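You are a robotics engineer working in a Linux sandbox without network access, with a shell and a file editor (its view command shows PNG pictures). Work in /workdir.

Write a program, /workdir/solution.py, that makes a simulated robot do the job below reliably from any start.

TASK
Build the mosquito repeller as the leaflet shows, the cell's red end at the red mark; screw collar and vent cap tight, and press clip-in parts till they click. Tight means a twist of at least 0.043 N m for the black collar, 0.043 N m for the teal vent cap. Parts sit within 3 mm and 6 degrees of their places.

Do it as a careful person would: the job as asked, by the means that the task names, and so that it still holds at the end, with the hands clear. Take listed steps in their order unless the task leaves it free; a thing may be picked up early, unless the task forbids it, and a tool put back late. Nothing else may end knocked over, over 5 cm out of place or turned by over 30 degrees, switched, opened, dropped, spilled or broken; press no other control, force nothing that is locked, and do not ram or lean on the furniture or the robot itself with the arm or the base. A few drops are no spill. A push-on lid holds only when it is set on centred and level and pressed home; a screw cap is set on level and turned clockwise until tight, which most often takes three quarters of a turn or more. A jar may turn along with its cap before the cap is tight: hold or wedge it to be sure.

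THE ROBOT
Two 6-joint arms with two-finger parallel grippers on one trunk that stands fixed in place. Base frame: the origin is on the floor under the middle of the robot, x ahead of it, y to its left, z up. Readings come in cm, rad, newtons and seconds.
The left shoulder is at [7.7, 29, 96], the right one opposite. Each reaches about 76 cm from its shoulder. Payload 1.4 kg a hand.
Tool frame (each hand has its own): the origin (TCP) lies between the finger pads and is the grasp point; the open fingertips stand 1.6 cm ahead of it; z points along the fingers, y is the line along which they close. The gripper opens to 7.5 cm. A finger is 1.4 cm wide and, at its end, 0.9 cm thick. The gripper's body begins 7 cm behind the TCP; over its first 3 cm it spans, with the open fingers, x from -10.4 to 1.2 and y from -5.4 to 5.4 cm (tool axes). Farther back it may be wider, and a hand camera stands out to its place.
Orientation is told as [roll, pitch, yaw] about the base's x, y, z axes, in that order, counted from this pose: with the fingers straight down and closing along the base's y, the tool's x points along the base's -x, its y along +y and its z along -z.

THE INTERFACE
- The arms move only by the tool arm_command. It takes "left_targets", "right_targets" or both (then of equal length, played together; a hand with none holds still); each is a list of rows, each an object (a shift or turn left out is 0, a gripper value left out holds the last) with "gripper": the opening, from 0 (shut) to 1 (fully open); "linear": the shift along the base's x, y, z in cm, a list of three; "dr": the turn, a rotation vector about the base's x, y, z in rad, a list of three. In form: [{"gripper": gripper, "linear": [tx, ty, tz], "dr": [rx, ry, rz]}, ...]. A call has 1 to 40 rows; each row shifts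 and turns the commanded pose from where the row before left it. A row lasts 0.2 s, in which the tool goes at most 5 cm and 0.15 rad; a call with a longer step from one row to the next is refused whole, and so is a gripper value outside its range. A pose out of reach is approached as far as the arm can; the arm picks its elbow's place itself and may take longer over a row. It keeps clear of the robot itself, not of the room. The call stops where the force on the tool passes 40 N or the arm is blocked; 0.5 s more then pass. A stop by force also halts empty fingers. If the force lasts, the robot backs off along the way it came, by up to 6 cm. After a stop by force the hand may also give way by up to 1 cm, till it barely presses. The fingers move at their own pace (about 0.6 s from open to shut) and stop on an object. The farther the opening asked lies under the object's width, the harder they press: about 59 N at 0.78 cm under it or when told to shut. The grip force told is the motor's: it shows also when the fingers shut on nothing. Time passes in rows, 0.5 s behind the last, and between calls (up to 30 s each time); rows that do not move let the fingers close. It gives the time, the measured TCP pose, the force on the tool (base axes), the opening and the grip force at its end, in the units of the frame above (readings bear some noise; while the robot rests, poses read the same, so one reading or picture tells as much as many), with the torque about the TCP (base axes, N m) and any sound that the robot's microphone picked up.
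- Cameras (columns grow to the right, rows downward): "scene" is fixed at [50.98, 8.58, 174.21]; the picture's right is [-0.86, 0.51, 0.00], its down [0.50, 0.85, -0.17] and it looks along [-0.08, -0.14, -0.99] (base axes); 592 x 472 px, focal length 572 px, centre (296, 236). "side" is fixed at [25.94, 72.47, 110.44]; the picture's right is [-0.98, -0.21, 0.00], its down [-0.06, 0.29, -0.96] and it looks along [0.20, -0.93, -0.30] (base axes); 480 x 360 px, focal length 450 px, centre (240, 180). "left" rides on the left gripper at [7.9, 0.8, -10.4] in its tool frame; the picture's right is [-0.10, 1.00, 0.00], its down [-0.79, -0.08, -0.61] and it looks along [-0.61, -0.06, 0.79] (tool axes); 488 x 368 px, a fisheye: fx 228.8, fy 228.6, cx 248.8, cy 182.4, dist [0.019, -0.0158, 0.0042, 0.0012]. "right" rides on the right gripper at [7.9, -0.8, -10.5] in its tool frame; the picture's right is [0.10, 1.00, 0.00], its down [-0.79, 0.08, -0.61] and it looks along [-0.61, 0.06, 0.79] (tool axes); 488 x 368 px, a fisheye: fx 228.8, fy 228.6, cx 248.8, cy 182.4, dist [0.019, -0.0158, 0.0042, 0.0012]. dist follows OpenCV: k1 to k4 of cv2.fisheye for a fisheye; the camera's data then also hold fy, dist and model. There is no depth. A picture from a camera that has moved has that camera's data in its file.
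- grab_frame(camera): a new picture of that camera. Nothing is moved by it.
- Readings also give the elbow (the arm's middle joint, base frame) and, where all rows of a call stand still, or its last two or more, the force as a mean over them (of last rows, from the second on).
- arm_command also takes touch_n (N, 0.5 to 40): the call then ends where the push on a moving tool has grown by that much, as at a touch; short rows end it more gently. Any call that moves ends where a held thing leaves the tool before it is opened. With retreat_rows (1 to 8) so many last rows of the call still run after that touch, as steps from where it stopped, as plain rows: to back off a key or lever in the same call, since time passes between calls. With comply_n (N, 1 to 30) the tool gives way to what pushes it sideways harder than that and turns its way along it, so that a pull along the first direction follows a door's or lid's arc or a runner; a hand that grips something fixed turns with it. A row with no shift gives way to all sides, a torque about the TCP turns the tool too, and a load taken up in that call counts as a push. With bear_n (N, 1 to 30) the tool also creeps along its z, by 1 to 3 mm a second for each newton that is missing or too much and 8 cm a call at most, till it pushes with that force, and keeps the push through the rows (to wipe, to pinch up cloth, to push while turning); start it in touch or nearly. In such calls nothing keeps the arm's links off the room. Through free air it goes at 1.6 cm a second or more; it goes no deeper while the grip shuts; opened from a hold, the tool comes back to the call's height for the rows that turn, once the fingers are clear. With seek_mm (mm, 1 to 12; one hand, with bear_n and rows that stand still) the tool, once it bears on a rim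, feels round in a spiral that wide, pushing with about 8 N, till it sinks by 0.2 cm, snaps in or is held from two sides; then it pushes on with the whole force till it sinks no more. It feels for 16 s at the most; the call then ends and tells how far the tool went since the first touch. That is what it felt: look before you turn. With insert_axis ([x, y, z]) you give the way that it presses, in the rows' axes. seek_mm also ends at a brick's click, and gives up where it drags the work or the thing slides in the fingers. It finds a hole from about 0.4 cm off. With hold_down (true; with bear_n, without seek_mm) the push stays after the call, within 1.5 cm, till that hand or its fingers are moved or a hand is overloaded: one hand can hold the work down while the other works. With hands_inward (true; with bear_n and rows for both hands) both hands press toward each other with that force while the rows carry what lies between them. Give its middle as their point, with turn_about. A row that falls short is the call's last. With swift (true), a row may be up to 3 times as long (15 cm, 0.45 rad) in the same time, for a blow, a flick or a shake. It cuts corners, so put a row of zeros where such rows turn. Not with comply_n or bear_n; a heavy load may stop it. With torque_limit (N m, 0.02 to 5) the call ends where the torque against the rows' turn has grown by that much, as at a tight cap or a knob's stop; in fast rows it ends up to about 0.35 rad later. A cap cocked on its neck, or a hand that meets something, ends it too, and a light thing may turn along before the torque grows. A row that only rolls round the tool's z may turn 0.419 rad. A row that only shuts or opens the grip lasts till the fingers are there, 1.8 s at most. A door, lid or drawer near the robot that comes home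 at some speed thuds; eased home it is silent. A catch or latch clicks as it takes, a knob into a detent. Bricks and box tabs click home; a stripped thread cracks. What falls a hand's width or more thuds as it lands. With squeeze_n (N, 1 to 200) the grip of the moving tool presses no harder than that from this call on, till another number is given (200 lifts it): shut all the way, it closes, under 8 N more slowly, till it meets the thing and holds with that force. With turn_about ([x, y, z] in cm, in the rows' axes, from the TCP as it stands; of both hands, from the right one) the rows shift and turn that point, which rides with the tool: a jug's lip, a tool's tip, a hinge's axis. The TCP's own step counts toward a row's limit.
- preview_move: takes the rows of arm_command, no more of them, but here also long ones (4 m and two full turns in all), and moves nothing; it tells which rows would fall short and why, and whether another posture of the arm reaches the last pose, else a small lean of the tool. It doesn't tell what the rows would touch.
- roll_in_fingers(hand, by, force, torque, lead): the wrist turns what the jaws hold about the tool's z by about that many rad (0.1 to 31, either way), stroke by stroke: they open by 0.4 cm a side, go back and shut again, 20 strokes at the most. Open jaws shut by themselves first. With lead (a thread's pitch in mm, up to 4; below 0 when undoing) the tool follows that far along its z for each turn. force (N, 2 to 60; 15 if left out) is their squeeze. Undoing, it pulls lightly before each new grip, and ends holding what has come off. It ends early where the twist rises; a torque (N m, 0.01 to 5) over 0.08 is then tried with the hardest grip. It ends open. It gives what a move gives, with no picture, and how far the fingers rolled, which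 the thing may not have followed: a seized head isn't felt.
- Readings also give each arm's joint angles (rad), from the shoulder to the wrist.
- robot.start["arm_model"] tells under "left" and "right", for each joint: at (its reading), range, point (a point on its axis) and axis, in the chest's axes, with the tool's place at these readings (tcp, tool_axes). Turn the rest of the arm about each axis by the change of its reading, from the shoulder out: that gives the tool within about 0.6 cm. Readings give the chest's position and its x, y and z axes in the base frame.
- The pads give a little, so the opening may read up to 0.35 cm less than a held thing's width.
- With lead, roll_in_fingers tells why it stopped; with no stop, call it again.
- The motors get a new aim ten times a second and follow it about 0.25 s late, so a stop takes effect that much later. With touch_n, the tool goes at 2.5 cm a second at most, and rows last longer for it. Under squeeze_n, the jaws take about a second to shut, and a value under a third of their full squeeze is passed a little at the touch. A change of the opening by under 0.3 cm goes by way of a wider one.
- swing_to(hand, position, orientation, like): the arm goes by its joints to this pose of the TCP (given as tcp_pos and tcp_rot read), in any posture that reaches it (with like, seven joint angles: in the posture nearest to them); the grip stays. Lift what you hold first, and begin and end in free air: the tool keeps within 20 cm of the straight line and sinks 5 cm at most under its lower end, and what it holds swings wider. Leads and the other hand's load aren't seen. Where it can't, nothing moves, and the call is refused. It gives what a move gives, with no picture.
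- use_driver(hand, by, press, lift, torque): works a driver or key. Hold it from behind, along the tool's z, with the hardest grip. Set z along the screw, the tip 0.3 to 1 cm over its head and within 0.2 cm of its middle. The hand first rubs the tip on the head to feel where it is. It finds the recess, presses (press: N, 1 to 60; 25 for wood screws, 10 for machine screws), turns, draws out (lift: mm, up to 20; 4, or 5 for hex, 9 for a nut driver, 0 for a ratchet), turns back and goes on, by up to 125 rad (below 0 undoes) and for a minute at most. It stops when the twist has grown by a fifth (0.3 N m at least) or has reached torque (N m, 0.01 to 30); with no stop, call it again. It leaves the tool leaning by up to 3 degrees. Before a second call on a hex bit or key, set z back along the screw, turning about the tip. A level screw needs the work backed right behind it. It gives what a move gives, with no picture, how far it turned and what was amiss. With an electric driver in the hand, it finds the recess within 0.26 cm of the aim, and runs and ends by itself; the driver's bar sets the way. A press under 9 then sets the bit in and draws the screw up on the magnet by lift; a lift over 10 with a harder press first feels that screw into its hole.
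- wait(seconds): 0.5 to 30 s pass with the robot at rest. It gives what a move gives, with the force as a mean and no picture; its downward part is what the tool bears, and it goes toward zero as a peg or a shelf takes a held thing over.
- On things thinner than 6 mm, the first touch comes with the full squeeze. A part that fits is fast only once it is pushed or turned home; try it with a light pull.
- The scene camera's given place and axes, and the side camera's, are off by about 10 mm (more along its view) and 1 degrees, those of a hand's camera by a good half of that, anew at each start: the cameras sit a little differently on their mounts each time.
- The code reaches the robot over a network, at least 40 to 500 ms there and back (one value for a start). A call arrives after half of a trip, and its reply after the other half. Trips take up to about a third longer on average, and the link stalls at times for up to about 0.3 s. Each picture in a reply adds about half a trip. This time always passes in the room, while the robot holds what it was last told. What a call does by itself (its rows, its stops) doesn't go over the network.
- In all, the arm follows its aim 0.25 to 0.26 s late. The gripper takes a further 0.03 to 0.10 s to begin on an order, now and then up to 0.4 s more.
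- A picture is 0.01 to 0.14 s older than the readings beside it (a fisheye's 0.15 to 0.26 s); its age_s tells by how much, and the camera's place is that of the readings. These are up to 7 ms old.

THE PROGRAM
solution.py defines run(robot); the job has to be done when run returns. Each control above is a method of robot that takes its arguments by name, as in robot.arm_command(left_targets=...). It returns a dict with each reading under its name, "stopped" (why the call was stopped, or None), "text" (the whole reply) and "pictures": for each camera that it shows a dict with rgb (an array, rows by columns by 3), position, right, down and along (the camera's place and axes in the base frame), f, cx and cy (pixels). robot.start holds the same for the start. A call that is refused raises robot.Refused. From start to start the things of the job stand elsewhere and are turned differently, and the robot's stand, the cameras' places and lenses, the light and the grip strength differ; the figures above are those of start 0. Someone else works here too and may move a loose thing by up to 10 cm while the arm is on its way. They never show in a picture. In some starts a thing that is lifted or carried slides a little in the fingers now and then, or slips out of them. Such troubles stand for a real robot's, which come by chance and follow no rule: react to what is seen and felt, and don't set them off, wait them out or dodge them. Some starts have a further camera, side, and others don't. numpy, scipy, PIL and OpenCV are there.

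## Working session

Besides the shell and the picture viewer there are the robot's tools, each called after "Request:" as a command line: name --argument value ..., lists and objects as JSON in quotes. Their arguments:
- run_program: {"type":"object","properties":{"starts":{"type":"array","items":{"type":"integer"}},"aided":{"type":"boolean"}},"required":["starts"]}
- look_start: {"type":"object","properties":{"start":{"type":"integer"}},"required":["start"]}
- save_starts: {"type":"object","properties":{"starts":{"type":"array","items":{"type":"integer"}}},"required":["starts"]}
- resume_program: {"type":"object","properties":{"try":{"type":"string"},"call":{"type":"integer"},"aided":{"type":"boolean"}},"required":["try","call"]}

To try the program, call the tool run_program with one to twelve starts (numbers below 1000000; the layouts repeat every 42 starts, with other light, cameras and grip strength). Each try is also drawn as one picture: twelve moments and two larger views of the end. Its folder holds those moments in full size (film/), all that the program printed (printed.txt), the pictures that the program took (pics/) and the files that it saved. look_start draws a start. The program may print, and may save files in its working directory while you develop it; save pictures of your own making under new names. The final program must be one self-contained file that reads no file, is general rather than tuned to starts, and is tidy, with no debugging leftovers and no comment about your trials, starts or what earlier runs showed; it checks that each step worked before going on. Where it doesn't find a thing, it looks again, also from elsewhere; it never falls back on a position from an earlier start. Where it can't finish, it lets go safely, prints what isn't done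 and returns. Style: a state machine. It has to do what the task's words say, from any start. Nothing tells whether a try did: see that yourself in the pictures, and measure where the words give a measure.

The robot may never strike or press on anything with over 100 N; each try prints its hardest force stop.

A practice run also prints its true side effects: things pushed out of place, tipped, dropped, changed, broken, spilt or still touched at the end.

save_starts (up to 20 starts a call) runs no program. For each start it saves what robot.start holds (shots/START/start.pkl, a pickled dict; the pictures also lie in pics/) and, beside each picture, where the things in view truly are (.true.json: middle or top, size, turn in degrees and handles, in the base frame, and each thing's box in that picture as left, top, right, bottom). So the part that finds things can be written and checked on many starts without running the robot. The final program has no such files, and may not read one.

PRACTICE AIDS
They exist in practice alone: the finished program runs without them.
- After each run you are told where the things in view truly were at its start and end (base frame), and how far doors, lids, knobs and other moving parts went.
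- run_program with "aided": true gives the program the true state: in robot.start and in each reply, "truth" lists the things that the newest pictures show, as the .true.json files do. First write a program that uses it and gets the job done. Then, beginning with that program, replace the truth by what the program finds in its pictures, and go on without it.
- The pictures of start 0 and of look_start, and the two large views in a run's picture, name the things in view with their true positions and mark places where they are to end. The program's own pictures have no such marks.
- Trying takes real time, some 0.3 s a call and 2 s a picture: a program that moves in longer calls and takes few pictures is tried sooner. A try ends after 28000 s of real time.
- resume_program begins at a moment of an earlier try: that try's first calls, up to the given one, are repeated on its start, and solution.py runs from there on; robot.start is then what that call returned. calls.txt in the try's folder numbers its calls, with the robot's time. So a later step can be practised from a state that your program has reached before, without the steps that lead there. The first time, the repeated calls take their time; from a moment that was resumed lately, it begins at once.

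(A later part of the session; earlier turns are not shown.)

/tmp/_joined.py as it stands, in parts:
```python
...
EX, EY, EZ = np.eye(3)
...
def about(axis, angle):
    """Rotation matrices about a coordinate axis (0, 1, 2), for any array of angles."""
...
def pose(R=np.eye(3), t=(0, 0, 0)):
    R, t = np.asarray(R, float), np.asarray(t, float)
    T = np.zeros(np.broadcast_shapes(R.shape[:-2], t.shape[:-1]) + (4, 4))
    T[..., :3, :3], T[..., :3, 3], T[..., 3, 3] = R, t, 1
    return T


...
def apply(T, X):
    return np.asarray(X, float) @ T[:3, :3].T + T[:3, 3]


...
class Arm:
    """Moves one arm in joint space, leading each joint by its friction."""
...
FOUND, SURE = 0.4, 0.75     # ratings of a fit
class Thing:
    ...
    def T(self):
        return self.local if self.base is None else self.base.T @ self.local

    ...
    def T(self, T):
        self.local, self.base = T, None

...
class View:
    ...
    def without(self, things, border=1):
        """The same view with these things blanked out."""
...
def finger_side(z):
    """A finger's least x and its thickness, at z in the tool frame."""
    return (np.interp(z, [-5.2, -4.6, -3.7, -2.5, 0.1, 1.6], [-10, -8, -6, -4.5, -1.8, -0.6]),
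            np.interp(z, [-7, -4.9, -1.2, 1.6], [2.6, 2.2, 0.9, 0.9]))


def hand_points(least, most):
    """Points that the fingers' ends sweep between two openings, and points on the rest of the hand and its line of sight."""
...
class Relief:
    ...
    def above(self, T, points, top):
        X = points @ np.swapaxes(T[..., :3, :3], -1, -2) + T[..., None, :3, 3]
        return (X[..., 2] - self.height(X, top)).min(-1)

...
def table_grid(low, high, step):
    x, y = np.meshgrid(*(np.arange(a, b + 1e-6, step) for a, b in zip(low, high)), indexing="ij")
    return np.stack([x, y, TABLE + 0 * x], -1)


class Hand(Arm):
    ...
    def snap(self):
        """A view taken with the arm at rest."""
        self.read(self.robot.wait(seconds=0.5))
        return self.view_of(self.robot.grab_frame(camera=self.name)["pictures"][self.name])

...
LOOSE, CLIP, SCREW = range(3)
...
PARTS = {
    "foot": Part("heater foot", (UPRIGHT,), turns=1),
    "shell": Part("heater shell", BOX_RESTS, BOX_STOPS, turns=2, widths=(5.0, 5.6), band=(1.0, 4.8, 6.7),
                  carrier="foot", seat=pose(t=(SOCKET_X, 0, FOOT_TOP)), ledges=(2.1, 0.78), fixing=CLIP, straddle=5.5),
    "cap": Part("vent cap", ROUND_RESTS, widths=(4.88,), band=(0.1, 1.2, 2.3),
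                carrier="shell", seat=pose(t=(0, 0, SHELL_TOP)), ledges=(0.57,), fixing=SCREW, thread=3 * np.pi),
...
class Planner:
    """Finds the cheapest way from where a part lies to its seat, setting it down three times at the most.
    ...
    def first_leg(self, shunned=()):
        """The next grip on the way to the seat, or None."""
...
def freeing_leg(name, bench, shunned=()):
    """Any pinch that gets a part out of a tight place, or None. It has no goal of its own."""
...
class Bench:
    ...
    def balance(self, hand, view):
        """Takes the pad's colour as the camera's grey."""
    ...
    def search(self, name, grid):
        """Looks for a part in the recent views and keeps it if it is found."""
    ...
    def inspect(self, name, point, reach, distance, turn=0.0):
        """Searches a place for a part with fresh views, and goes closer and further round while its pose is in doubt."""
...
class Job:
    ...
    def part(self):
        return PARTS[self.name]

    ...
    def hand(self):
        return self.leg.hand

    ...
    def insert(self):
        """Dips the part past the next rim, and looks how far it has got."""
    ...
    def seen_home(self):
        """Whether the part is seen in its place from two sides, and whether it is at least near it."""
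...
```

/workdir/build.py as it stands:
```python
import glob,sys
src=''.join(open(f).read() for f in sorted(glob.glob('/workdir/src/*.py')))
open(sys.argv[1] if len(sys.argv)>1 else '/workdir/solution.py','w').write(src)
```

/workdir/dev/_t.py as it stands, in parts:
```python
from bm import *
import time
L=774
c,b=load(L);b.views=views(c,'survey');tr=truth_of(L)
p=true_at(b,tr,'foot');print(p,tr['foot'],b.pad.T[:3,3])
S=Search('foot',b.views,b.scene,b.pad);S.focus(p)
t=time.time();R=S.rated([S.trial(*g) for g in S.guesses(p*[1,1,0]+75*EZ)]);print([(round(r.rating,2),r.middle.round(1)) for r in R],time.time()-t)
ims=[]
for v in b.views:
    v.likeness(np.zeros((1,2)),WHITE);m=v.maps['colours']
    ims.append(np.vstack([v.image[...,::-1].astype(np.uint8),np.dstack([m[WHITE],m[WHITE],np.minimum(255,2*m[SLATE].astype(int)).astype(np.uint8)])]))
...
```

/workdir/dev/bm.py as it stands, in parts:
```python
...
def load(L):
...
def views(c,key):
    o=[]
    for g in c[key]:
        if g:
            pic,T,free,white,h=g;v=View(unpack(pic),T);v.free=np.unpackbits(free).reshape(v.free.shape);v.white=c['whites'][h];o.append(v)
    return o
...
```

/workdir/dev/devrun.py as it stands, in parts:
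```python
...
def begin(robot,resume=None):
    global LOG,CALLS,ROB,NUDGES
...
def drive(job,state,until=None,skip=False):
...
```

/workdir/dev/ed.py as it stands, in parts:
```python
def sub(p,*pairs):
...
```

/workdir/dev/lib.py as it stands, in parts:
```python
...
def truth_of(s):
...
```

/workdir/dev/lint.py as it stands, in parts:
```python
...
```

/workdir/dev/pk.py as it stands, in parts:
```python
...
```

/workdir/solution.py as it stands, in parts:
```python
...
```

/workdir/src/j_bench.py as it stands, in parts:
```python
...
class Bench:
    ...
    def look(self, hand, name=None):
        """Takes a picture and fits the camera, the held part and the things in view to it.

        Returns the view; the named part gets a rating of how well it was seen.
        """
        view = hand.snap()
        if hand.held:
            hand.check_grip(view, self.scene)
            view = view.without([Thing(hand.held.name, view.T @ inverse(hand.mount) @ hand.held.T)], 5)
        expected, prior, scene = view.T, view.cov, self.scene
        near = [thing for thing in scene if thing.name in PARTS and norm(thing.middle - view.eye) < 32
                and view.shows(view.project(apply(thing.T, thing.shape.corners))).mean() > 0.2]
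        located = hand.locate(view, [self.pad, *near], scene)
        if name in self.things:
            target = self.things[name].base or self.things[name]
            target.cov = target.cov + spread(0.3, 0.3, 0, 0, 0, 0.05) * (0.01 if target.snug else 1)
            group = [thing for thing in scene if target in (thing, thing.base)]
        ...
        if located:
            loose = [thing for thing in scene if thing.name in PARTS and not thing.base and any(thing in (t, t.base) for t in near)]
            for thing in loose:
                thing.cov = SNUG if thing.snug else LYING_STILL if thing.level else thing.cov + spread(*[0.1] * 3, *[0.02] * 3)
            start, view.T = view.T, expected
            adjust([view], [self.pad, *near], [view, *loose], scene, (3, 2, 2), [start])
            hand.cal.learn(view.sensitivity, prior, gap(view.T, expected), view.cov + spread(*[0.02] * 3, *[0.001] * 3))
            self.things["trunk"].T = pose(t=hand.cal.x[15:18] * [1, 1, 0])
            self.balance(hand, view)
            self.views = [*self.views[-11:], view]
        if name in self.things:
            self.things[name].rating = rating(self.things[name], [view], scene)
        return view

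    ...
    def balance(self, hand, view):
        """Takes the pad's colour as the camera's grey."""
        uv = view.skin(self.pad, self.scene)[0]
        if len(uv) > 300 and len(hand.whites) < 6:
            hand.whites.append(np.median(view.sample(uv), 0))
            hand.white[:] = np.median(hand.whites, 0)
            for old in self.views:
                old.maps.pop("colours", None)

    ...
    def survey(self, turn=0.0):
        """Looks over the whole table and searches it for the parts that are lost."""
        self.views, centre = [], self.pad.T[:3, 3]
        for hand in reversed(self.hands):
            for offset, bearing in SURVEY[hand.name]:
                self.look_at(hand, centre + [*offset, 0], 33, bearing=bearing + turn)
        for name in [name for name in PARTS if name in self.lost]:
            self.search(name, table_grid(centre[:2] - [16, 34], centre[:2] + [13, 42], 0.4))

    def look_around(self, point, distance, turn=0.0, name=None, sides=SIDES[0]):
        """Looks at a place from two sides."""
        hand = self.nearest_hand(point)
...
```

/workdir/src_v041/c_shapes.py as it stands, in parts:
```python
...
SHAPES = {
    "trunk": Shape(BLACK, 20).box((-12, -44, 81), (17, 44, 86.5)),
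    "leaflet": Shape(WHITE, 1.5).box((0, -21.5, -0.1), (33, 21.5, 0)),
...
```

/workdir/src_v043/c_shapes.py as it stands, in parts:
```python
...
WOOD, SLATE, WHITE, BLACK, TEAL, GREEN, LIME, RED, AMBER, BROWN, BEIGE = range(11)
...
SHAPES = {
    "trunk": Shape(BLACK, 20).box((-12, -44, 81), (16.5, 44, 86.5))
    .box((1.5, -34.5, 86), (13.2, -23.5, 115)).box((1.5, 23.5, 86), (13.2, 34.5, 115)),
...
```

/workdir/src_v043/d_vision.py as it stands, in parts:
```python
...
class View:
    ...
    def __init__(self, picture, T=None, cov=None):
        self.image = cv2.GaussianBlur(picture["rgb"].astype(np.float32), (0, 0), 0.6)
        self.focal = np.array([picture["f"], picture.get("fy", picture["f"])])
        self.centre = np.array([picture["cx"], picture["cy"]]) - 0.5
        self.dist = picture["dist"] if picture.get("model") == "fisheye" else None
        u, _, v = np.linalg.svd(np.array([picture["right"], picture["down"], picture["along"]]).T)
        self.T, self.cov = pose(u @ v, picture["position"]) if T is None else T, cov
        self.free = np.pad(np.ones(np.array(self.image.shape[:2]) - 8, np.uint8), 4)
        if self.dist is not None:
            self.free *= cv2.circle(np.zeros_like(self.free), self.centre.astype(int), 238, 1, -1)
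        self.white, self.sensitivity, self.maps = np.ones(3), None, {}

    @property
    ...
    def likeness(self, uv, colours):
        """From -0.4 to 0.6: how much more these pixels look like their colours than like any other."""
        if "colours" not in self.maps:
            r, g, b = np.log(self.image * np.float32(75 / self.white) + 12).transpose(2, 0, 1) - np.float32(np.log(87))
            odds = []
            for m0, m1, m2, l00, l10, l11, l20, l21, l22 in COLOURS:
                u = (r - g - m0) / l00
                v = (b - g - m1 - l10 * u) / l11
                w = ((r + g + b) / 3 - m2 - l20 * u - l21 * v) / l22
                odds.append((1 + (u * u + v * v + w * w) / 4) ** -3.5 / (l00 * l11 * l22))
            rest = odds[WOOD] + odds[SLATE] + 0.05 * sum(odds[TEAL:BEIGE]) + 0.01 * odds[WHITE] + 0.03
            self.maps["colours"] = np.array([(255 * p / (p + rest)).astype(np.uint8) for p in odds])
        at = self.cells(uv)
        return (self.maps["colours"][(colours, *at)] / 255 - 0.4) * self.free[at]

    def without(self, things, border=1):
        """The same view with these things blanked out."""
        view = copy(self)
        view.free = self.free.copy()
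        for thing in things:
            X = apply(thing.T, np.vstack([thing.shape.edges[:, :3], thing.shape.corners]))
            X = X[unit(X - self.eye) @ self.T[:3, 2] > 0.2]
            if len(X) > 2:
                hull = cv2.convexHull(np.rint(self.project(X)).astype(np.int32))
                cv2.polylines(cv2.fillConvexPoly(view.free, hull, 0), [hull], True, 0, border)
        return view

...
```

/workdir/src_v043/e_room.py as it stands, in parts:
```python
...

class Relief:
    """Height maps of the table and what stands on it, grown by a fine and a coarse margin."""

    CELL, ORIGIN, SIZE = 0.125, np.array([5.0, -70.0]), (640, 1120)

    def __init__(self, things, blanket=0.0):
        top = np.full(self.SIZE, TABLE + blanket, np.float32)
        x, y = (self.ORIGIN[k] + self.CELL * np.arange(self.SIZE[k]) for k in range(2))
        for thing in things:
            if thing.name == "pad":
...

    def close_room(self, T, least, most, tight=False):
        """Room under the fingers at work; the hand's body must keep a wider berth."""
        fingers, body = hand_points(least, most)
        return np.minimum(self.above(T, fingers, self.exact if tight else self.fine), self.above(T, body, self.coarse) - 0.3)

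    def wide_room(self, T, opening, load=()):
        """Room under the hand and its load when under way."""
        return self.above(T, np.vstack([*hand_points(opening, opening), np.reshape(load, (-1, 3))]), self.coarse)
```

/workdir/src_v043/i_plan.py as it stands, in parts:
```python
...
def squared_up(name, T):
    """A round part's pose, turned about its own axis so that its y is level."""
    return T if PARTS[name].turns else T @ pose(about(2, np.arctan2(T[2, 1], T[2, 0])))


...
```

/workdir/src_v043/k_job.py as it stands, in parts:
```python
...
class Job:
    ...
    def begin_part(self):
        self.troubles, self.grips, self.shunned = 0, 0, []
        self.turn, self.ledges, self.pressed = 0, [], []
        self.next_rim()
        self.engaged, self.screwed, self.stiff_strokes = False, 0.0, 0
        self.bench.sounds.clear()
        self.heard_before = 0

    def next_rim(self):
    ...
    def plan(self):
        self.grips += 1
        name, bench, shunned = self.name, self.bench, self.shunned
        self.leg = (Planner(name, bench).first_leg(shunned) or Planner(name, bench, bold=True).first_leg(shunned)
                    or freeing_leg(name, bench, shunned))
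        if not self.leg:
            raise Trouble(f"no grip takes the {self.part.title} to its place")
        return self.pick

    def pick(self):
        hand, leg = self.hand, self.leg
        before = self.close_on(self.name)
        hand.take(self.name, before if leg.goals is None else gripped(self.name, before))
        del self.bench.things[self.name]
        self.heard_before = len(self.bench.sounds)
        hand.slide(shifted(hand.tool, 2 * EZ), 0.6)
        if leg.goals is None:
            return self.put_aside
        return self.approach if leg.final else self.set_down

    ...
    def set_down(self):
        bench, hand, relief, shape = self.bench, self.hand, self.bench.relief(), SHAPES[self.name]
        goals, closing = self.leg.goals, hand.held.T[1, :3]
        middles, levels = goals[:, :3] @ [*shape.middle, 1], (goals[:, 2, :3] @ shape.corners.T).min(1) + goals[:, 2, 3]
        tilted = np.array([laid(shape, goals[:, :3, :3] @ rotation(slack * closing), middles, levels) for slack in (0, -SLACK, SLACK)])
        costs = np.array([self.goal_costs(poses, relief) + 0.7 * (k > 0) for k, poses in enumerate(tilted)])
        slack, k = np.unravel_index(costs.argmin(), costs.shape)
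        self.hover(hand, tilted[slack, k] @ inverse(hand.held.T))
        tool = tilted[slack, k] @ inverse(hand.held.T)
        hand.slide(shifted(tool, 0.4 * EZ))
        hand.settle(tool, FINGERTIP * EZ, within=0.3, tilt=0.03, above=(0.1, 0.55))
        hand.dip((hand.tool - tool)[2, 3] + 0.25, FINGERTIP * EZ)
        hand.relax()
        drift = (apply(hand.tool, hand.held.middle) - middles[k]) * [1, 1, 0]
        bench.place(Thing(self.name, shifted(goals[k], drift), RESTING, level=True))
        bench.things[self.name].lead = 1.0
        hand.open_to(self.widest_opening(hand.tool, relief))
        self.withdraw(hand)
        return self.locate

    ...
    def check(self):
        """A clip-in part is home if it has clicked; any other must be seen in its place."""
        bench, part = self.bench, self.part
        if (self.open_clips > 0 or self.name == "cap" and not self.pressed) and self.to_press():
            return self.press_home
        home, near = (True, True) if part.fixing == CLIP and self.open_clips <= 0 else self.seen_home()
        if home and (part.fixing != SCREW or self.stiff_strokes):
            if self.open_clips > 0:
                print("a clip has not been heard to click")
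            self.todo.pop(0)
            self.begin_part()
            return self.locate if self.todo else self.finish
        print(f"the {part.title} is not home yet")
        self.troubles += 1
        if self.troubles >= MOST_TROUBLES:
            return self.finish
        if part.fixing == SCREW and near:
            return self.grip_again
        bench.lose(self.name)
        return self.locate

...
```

View /workdir/v/a.png

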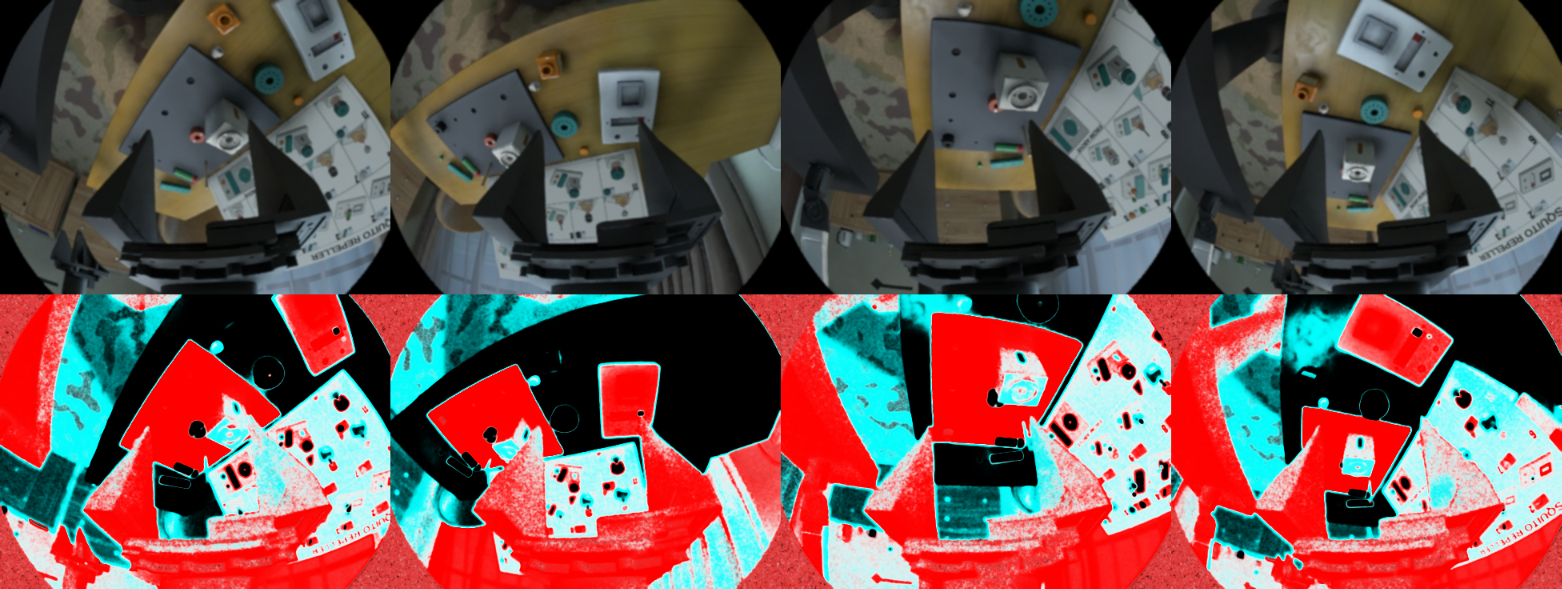

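```bash
cd /workdir/dev; export OMP_NUM_THREADS=1; cat > _e.py <<'E'
from ed import *
sub('d_vision',
("        self.white, self.sensitivity, self.maps = np.ones(3), None, {}\n","        self.white, self.beside_pad, self.sensitivity, self.maps = np.ones(3), 0, None, {}\n"),
('''        """From -0.4 to 0.6: how much more these pixels look like their colours than like any other."""
''','''        """From -0.4 to 0.6: how much more these pixels look like their colours than like any other.

        Beside the pad, what has the pad's colour is white in the shade.
        """
'''),
('''            self.maps["colours"] = np.array([(255''','''            odds[WHITE] += 20 * odds[SLATE] * self.beside_pad * (r + g + b > -0.3)
            self.maps["colours"] = np.array([(255'''))
sub('j_bench',
('''        view = hand.snap()
        if hand.held:
''','''        view = hand.snap()
        view.beside_pad = view.without([self.pad], 15).free
        if hand.held:
'''),
('''            self.balance(hand, view)
            self.views = [*self.views[-11:], view]
''','''            self.views = [*self.views[-11:], view]
            self.balance(hand, view)
'''),
('''            hand.white[:] = np.median(hand.whites, 0)
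''','''            hand.white[:], view.beside_pad = np.median(hand.whites, 0), view.without([self.pad], 15).free
'''),
('''            self.search(name, table_grid(centre[:2] - [16, 34], centre[:2] + [13, 42], 0.4))
''','''            self.search(name, table_grid(centre[:2] - [16, 34], centre[:2] + [13, 42], 0.4))
        if doubtful and "foot" in self.things and self.things["foot"].rating < SURE:
            self.inspect("foot", self.things["foot"].middle, 4, 25, turn)
'''),
("        self.views, centre = [], self.pad.T[:3, 3]\n","        self.views, centre, doubtful = [], self.pad.T[:3, 3], \"foot\" in self.lost\n"))
sub('c_shapes',("(16.5, 44, 86.5)","(17, 44, 86.5)"))
sub('e_room',
('''class Relief:
''','''OPEN_FINGERS = np.array([(x, side * (Arm.OPEN / 2 + finger_side(z)[1]), z) for z in (1.6, -1.2, -3, -5)
                         for x in (finger_side(z)[0], 0.6) for side in (-1, 1)])


class Relief:
'''),
('''        for thing in things:
            if thing.name == "pad":
''','''        for thing in things:
            if thing.name == "trunk":
                self.trunk = apply(thing.T, thing.shape.corners).max(0) + [0.3, 0, 0.7]
            if thing.name == "pad":
'''),
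('''    def close_room(self''','''    def off_trunk(self, T):
        """The robot keeps its fingers clear of its trunk as if they were wide open."""
        X = OPEN_FINGERS @ np.swapaxes(T[..., :3, :3], -1, -2) + T[..., None, :3, 3]
        return (X - self.trunk)[..., ::2].max(-1).min(-1)

    def close_room(self'''),
('''        return np.minimum(self.above(T, fingers, self.exact if tight else self.fine), self.above(T, body, self.coarse) - 0.3)
''','''        return np.min([self.above(T, fingers, self.exact if tight else self.fine), self.above(T, body, self.coarse) - 0.3,
                       self.off_trunk(T)], 0)
'''),
('''        return self.above(T, np.vstack([*hand_points(opening, opening), np.reshape(load, (-1, 3))]), self.coarse)
''','''        points = np.vstack([*hand_points(opening, opening), np.reshape(load, (-1, 3))])
        return np.minimum(self.above(T, points, self.coarse), self.off_trunk(T) + 0.8)
'''))
sub('i_plan',
('''    return T if PARTS[name].turns else T @ pose(about(2, np.arctan2(T[2, 1], T[2, 0])))
''','''    x, y, _ = (EZ + 0.015 * EX) @ T[:3, :3]
    return T if PARTS[name].turns else T @ pose(about(2, np.arctan2(y, x)))
'''))
sub('k_job',
('''        del self.bench.things[self.name]
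        self.heard_before = len(self.bench.sounds)
''','''        self.lead, self.heard_before = self.bench.things.pop(self.name).lead, len(self.bench.sounds)
'''),
("        bench.things[self.name].lead = 1.0\n","        bench.things[self.name].lead = self.lead\n"),
("        self.heard_before = 0\n","        self.heard_before, self.lead = 0, 0.0\n"),
('''        home, near = (True, True) if part.fixing == CLIP and self.open_clips <= 0 else self.seen_home()
''','''        if part.fixing == CLIP and (self.open_clips <= 0 or "snap" not in bench.sounds and self.troubles < 3):
            home = near = self.open_clips <= 0
        else:
            home, near = self.seen_home()
'''),
('''        self.leg = (Planner(name, bench).first_leg(shunned) or Planner(name, bench, bold=True).first_leg(shunned)
                    or freeing_leg(name, bench, shunned))
''','''        self.leg = (Planner(name, bench).first_leg(shunned) or Planner(name, bench, bold=True).first_leg(shunned)
                    or freeing_leg(name, bench, shunned))
'''))
E
python3 _e.py; sed -i "s/v.white=c\['whites'\]\[h\];o.append(v)/v.white=c['whites'][h];v.beside_pad=v.without([Thing('pad',c['pad'])],15).free;o.append(v)/" bm.py; cat lib.py | head -20; python3 _t.py; time python3 pk.py foot,shell,holder; grep -n "Shape(WHITE" ../src/c_shapes.py | cut -c1-60
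```

```text
import glob,pickle,os,sys,time
def source(skip=()): return ''.join(open(f).read() for f in sorted(glob.glob('/workdir/src/*.py')) if os.path.basename(f)[0] not in skip)
open("/tmp/_joined.py","w").write(source());exec(compile(source(),"/tmp/_joined.py","exec"))
np.set_printoptions(precision=2,suppress=True,linewidth=190)
NAMES=dict(foot='weighted heater foot',cell='green heater cell',refill='amber refill',wick='beige wick',cover='teal cell cover',holder='white wick holder',collar='black collar',shell='white heater shell',ring='brown heating ring',cap='teal vent cap',button='orange button cap',lens='green lamp lens',pad='grey parts pad')
SHORT={v:k for k,v in NAMES.items()}
def start_of(s): return pickle.load(open(f'/workdir/shots/{s}/start.pkl','rb'))
def truth_of(s):
    import json
    return {SHORT[t['name']]:t for f in glob.glob(f'/workdir/shots/{s%42}/pics/*.true.json') for t in json.load(open(f))['things'] if t['name'] in SHORT}
def pack(p): return {**p,'rgb':cv2.imencode('.png',p['rgb'])[1]}
def unpack(p): return {**p,'rgb':cv2.imdecode(p['rgb'],1)}
def stream(f):
    with open(f,'rb') as h:
        while True:
            try: yield pickle.load(h)
            except EOFError: return
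def tile(ims,cols):
    h=max(i.shape[0] for i in ims);w=max(i.shape[1] for i in ims)
    M=np.zeros((h*((len(ims)+cols-1)//cols),w*cols,3),np.uint8)
[44.8 12.5 76.6] {'name': 'weighted heater foot', 'centre': [45.6, 13.0, 76.6], 'size': [15.2, 10.0, 3.2], 'yaw': -12.0, 'tilt': 0, 'foot_top_z': [75.0, 78.2], 'box': [231, 128, 307, 217]} [ 43. -18.  75.]
[(np.float64(1.0), array([44.8, 12.8, 76.6])), (np.float64(0.62), array([44.9, 12.8, 76.6]))] 0.9973938465118408
foot
shell
holder
158:    "leaflet": Shape(WHITE, 1.5).box((0, -21.5, -0.1), (
160:    "foot": Shape(WHITE, 0.4).box((-7.6, -5, 0), (7.6, 5
177:    "shell": Shape(WHITE, 0.3).box((-2.8, -2.5, 0), (2.8
real	0m24.550s
user	0m45.068s
sys	0m1.669s
```

```bash
cd /workdir; export OMP_NUM_THREADS=1; python3 build.py /tmp/s.py; python3 dev/lint.py /tmp/s.py; sed -n 150,175p dev/devrun.py; ls runs/043_start790/ck* | head -5; timeout 100 python3 dev/bm.py 0 774; cd dev; timeout 100 python3 bp.py 0 31 2>&1 | tail -15
```

```text
undefined set()
once []
attrs {'Refused', 'integers', 'permutation', 'grab_frame', 'arm_command', 'setter', 'default_rng', 'as_euler', 'as_rotvec', 'from_rotvec', 'as_matrix', 'from_euler', 'from_matrix', 'swing_to', 'wait'}
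stored once []
        if n not in('stroke','wind_back'): checkpoint(job,state)
        if ROB.clock>LIMIT: P('LIMIT');return
        if until and until(job,state): return
        try: state=job.step(state)
        except Exception: P(traceback.format_exc()[-700:]);return
VERBOSE=('align','insert','sink','press','screw','release','caught')
class Todo(list):
    def __contains__(s,n): return list.__contains__(s,n) or n=='refill' and len(s)==s.first
runs/043_start790/ck0000.pkl
runs/043_start790/ck0026.pkl
runs/043_start790/ck0034.pkl
runs/043_start790/ck0044.pkl
runs/043_start790/ck0052.pkl
774 74s collar r0.38 lead0.00 d0.1 t0/0 hint 0.1
P 31 lens: FREE t180 r 30/0 c2.7
```

```bash
cd /workdir/dev; export OMP_NUM_THREADS=1; cat > _t.py <<'E'
from bm import *
for L in map(int,sys.argv[1:]):
    c,b=load(L);b.views=views(c,'survey');tr=truth_of(L);centre=b.pad.T[:3,3];o=[]
    for n in PARTS:
        t0=time.time();t=b.search(n,table_grid(centre[:2]-[16,34],centre[:2]+[13,42],.4));o.append('%s %.2f %.0fs'%(n,t.rating if t else -9,time.time()-t0))
    print(L,*o,sep='; ',flush=True)
E
ls ../cache2 | tr '\n' ' '; python3 _t.py 774 & python3 _t.py 780 770; wait
```

```text
338.pkl 339.pkl 340.pkl 341.pkl 342.pkl 343.pkl 344.pkl 345.pkl 347.pkl 349.pkl 350.pkl 351.pkl 504.pkl 505.pkl 514.pkl 516.pkl 520.pkl 521.pkl 524.pkl 526.pkl 532.pkl 533.pkl 534.pkl 537.pkl 690.pkl 691.pkl 693.pkl 695.pkl 696.pkl 697.pkl 698.pkl 699.pkl 701.pkl 703.pkl 704.pkl 706.pkl 716.pkl 719.pkl 723.pkl 725.pkl 729.pkl 733.pkl 737.pkl 738.pkl 739.pkl 745.pkl 746.pkl 748.pkl 759.pkl 760.pkl 769.pkl 770.pkl 774.pkl 775.pkl 777.pkl 780.pkl 782.pkl 787.pkl 790.pkl 796.pkl 780; foot 1.12 1s; shell 1.08 1s; cap 0.89 2s; cover 0.85 3s; refill 0.78 2s; cell 1.20 0s; ring 1.28 0s; collar 0.97 2s; button 1.12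 0s; lens 1.07 1s; holder 0.93 6s; wick 1.06 0s
770; foot 1.10 1s; shell 0.90 11s; cap 1.11 0s; cover 1.40 0s; refill 1.00 1s; cell 1.31 0s; ring 1.26 0s; collar 0.95 3s; button 1.06 0s; lens 0.89 1s; holder 0.52 9s; wick 1.12 0s
774; foot 1.00 1s; shell 0.71 35s; cap 1.05 0s; cover 0.73 13s; refill 0.72 9s; cell 1.22 0s; ring 1.19 0s; collar 0.38 10s; button 0.81 1s; lens 0.91 1s; holder 0.85 5s; wick 0.95 0s
```

```bash
cd /workdir; cp -r src src_v045; cat > dev/stub_full.py <<'E'
import sys
sys.path.insert(0,'/workdir/dev')
import devrun as D
from devrun import *
D.QUIET=True;D.LIMIT=2750
def run(robot):
    lib.MOST_TROUBLES=6
    job,state=begin(robot);drive(job,state,skip=True)
E
cp dev/stub_full.py solution.py
```

```text
(no output)
```

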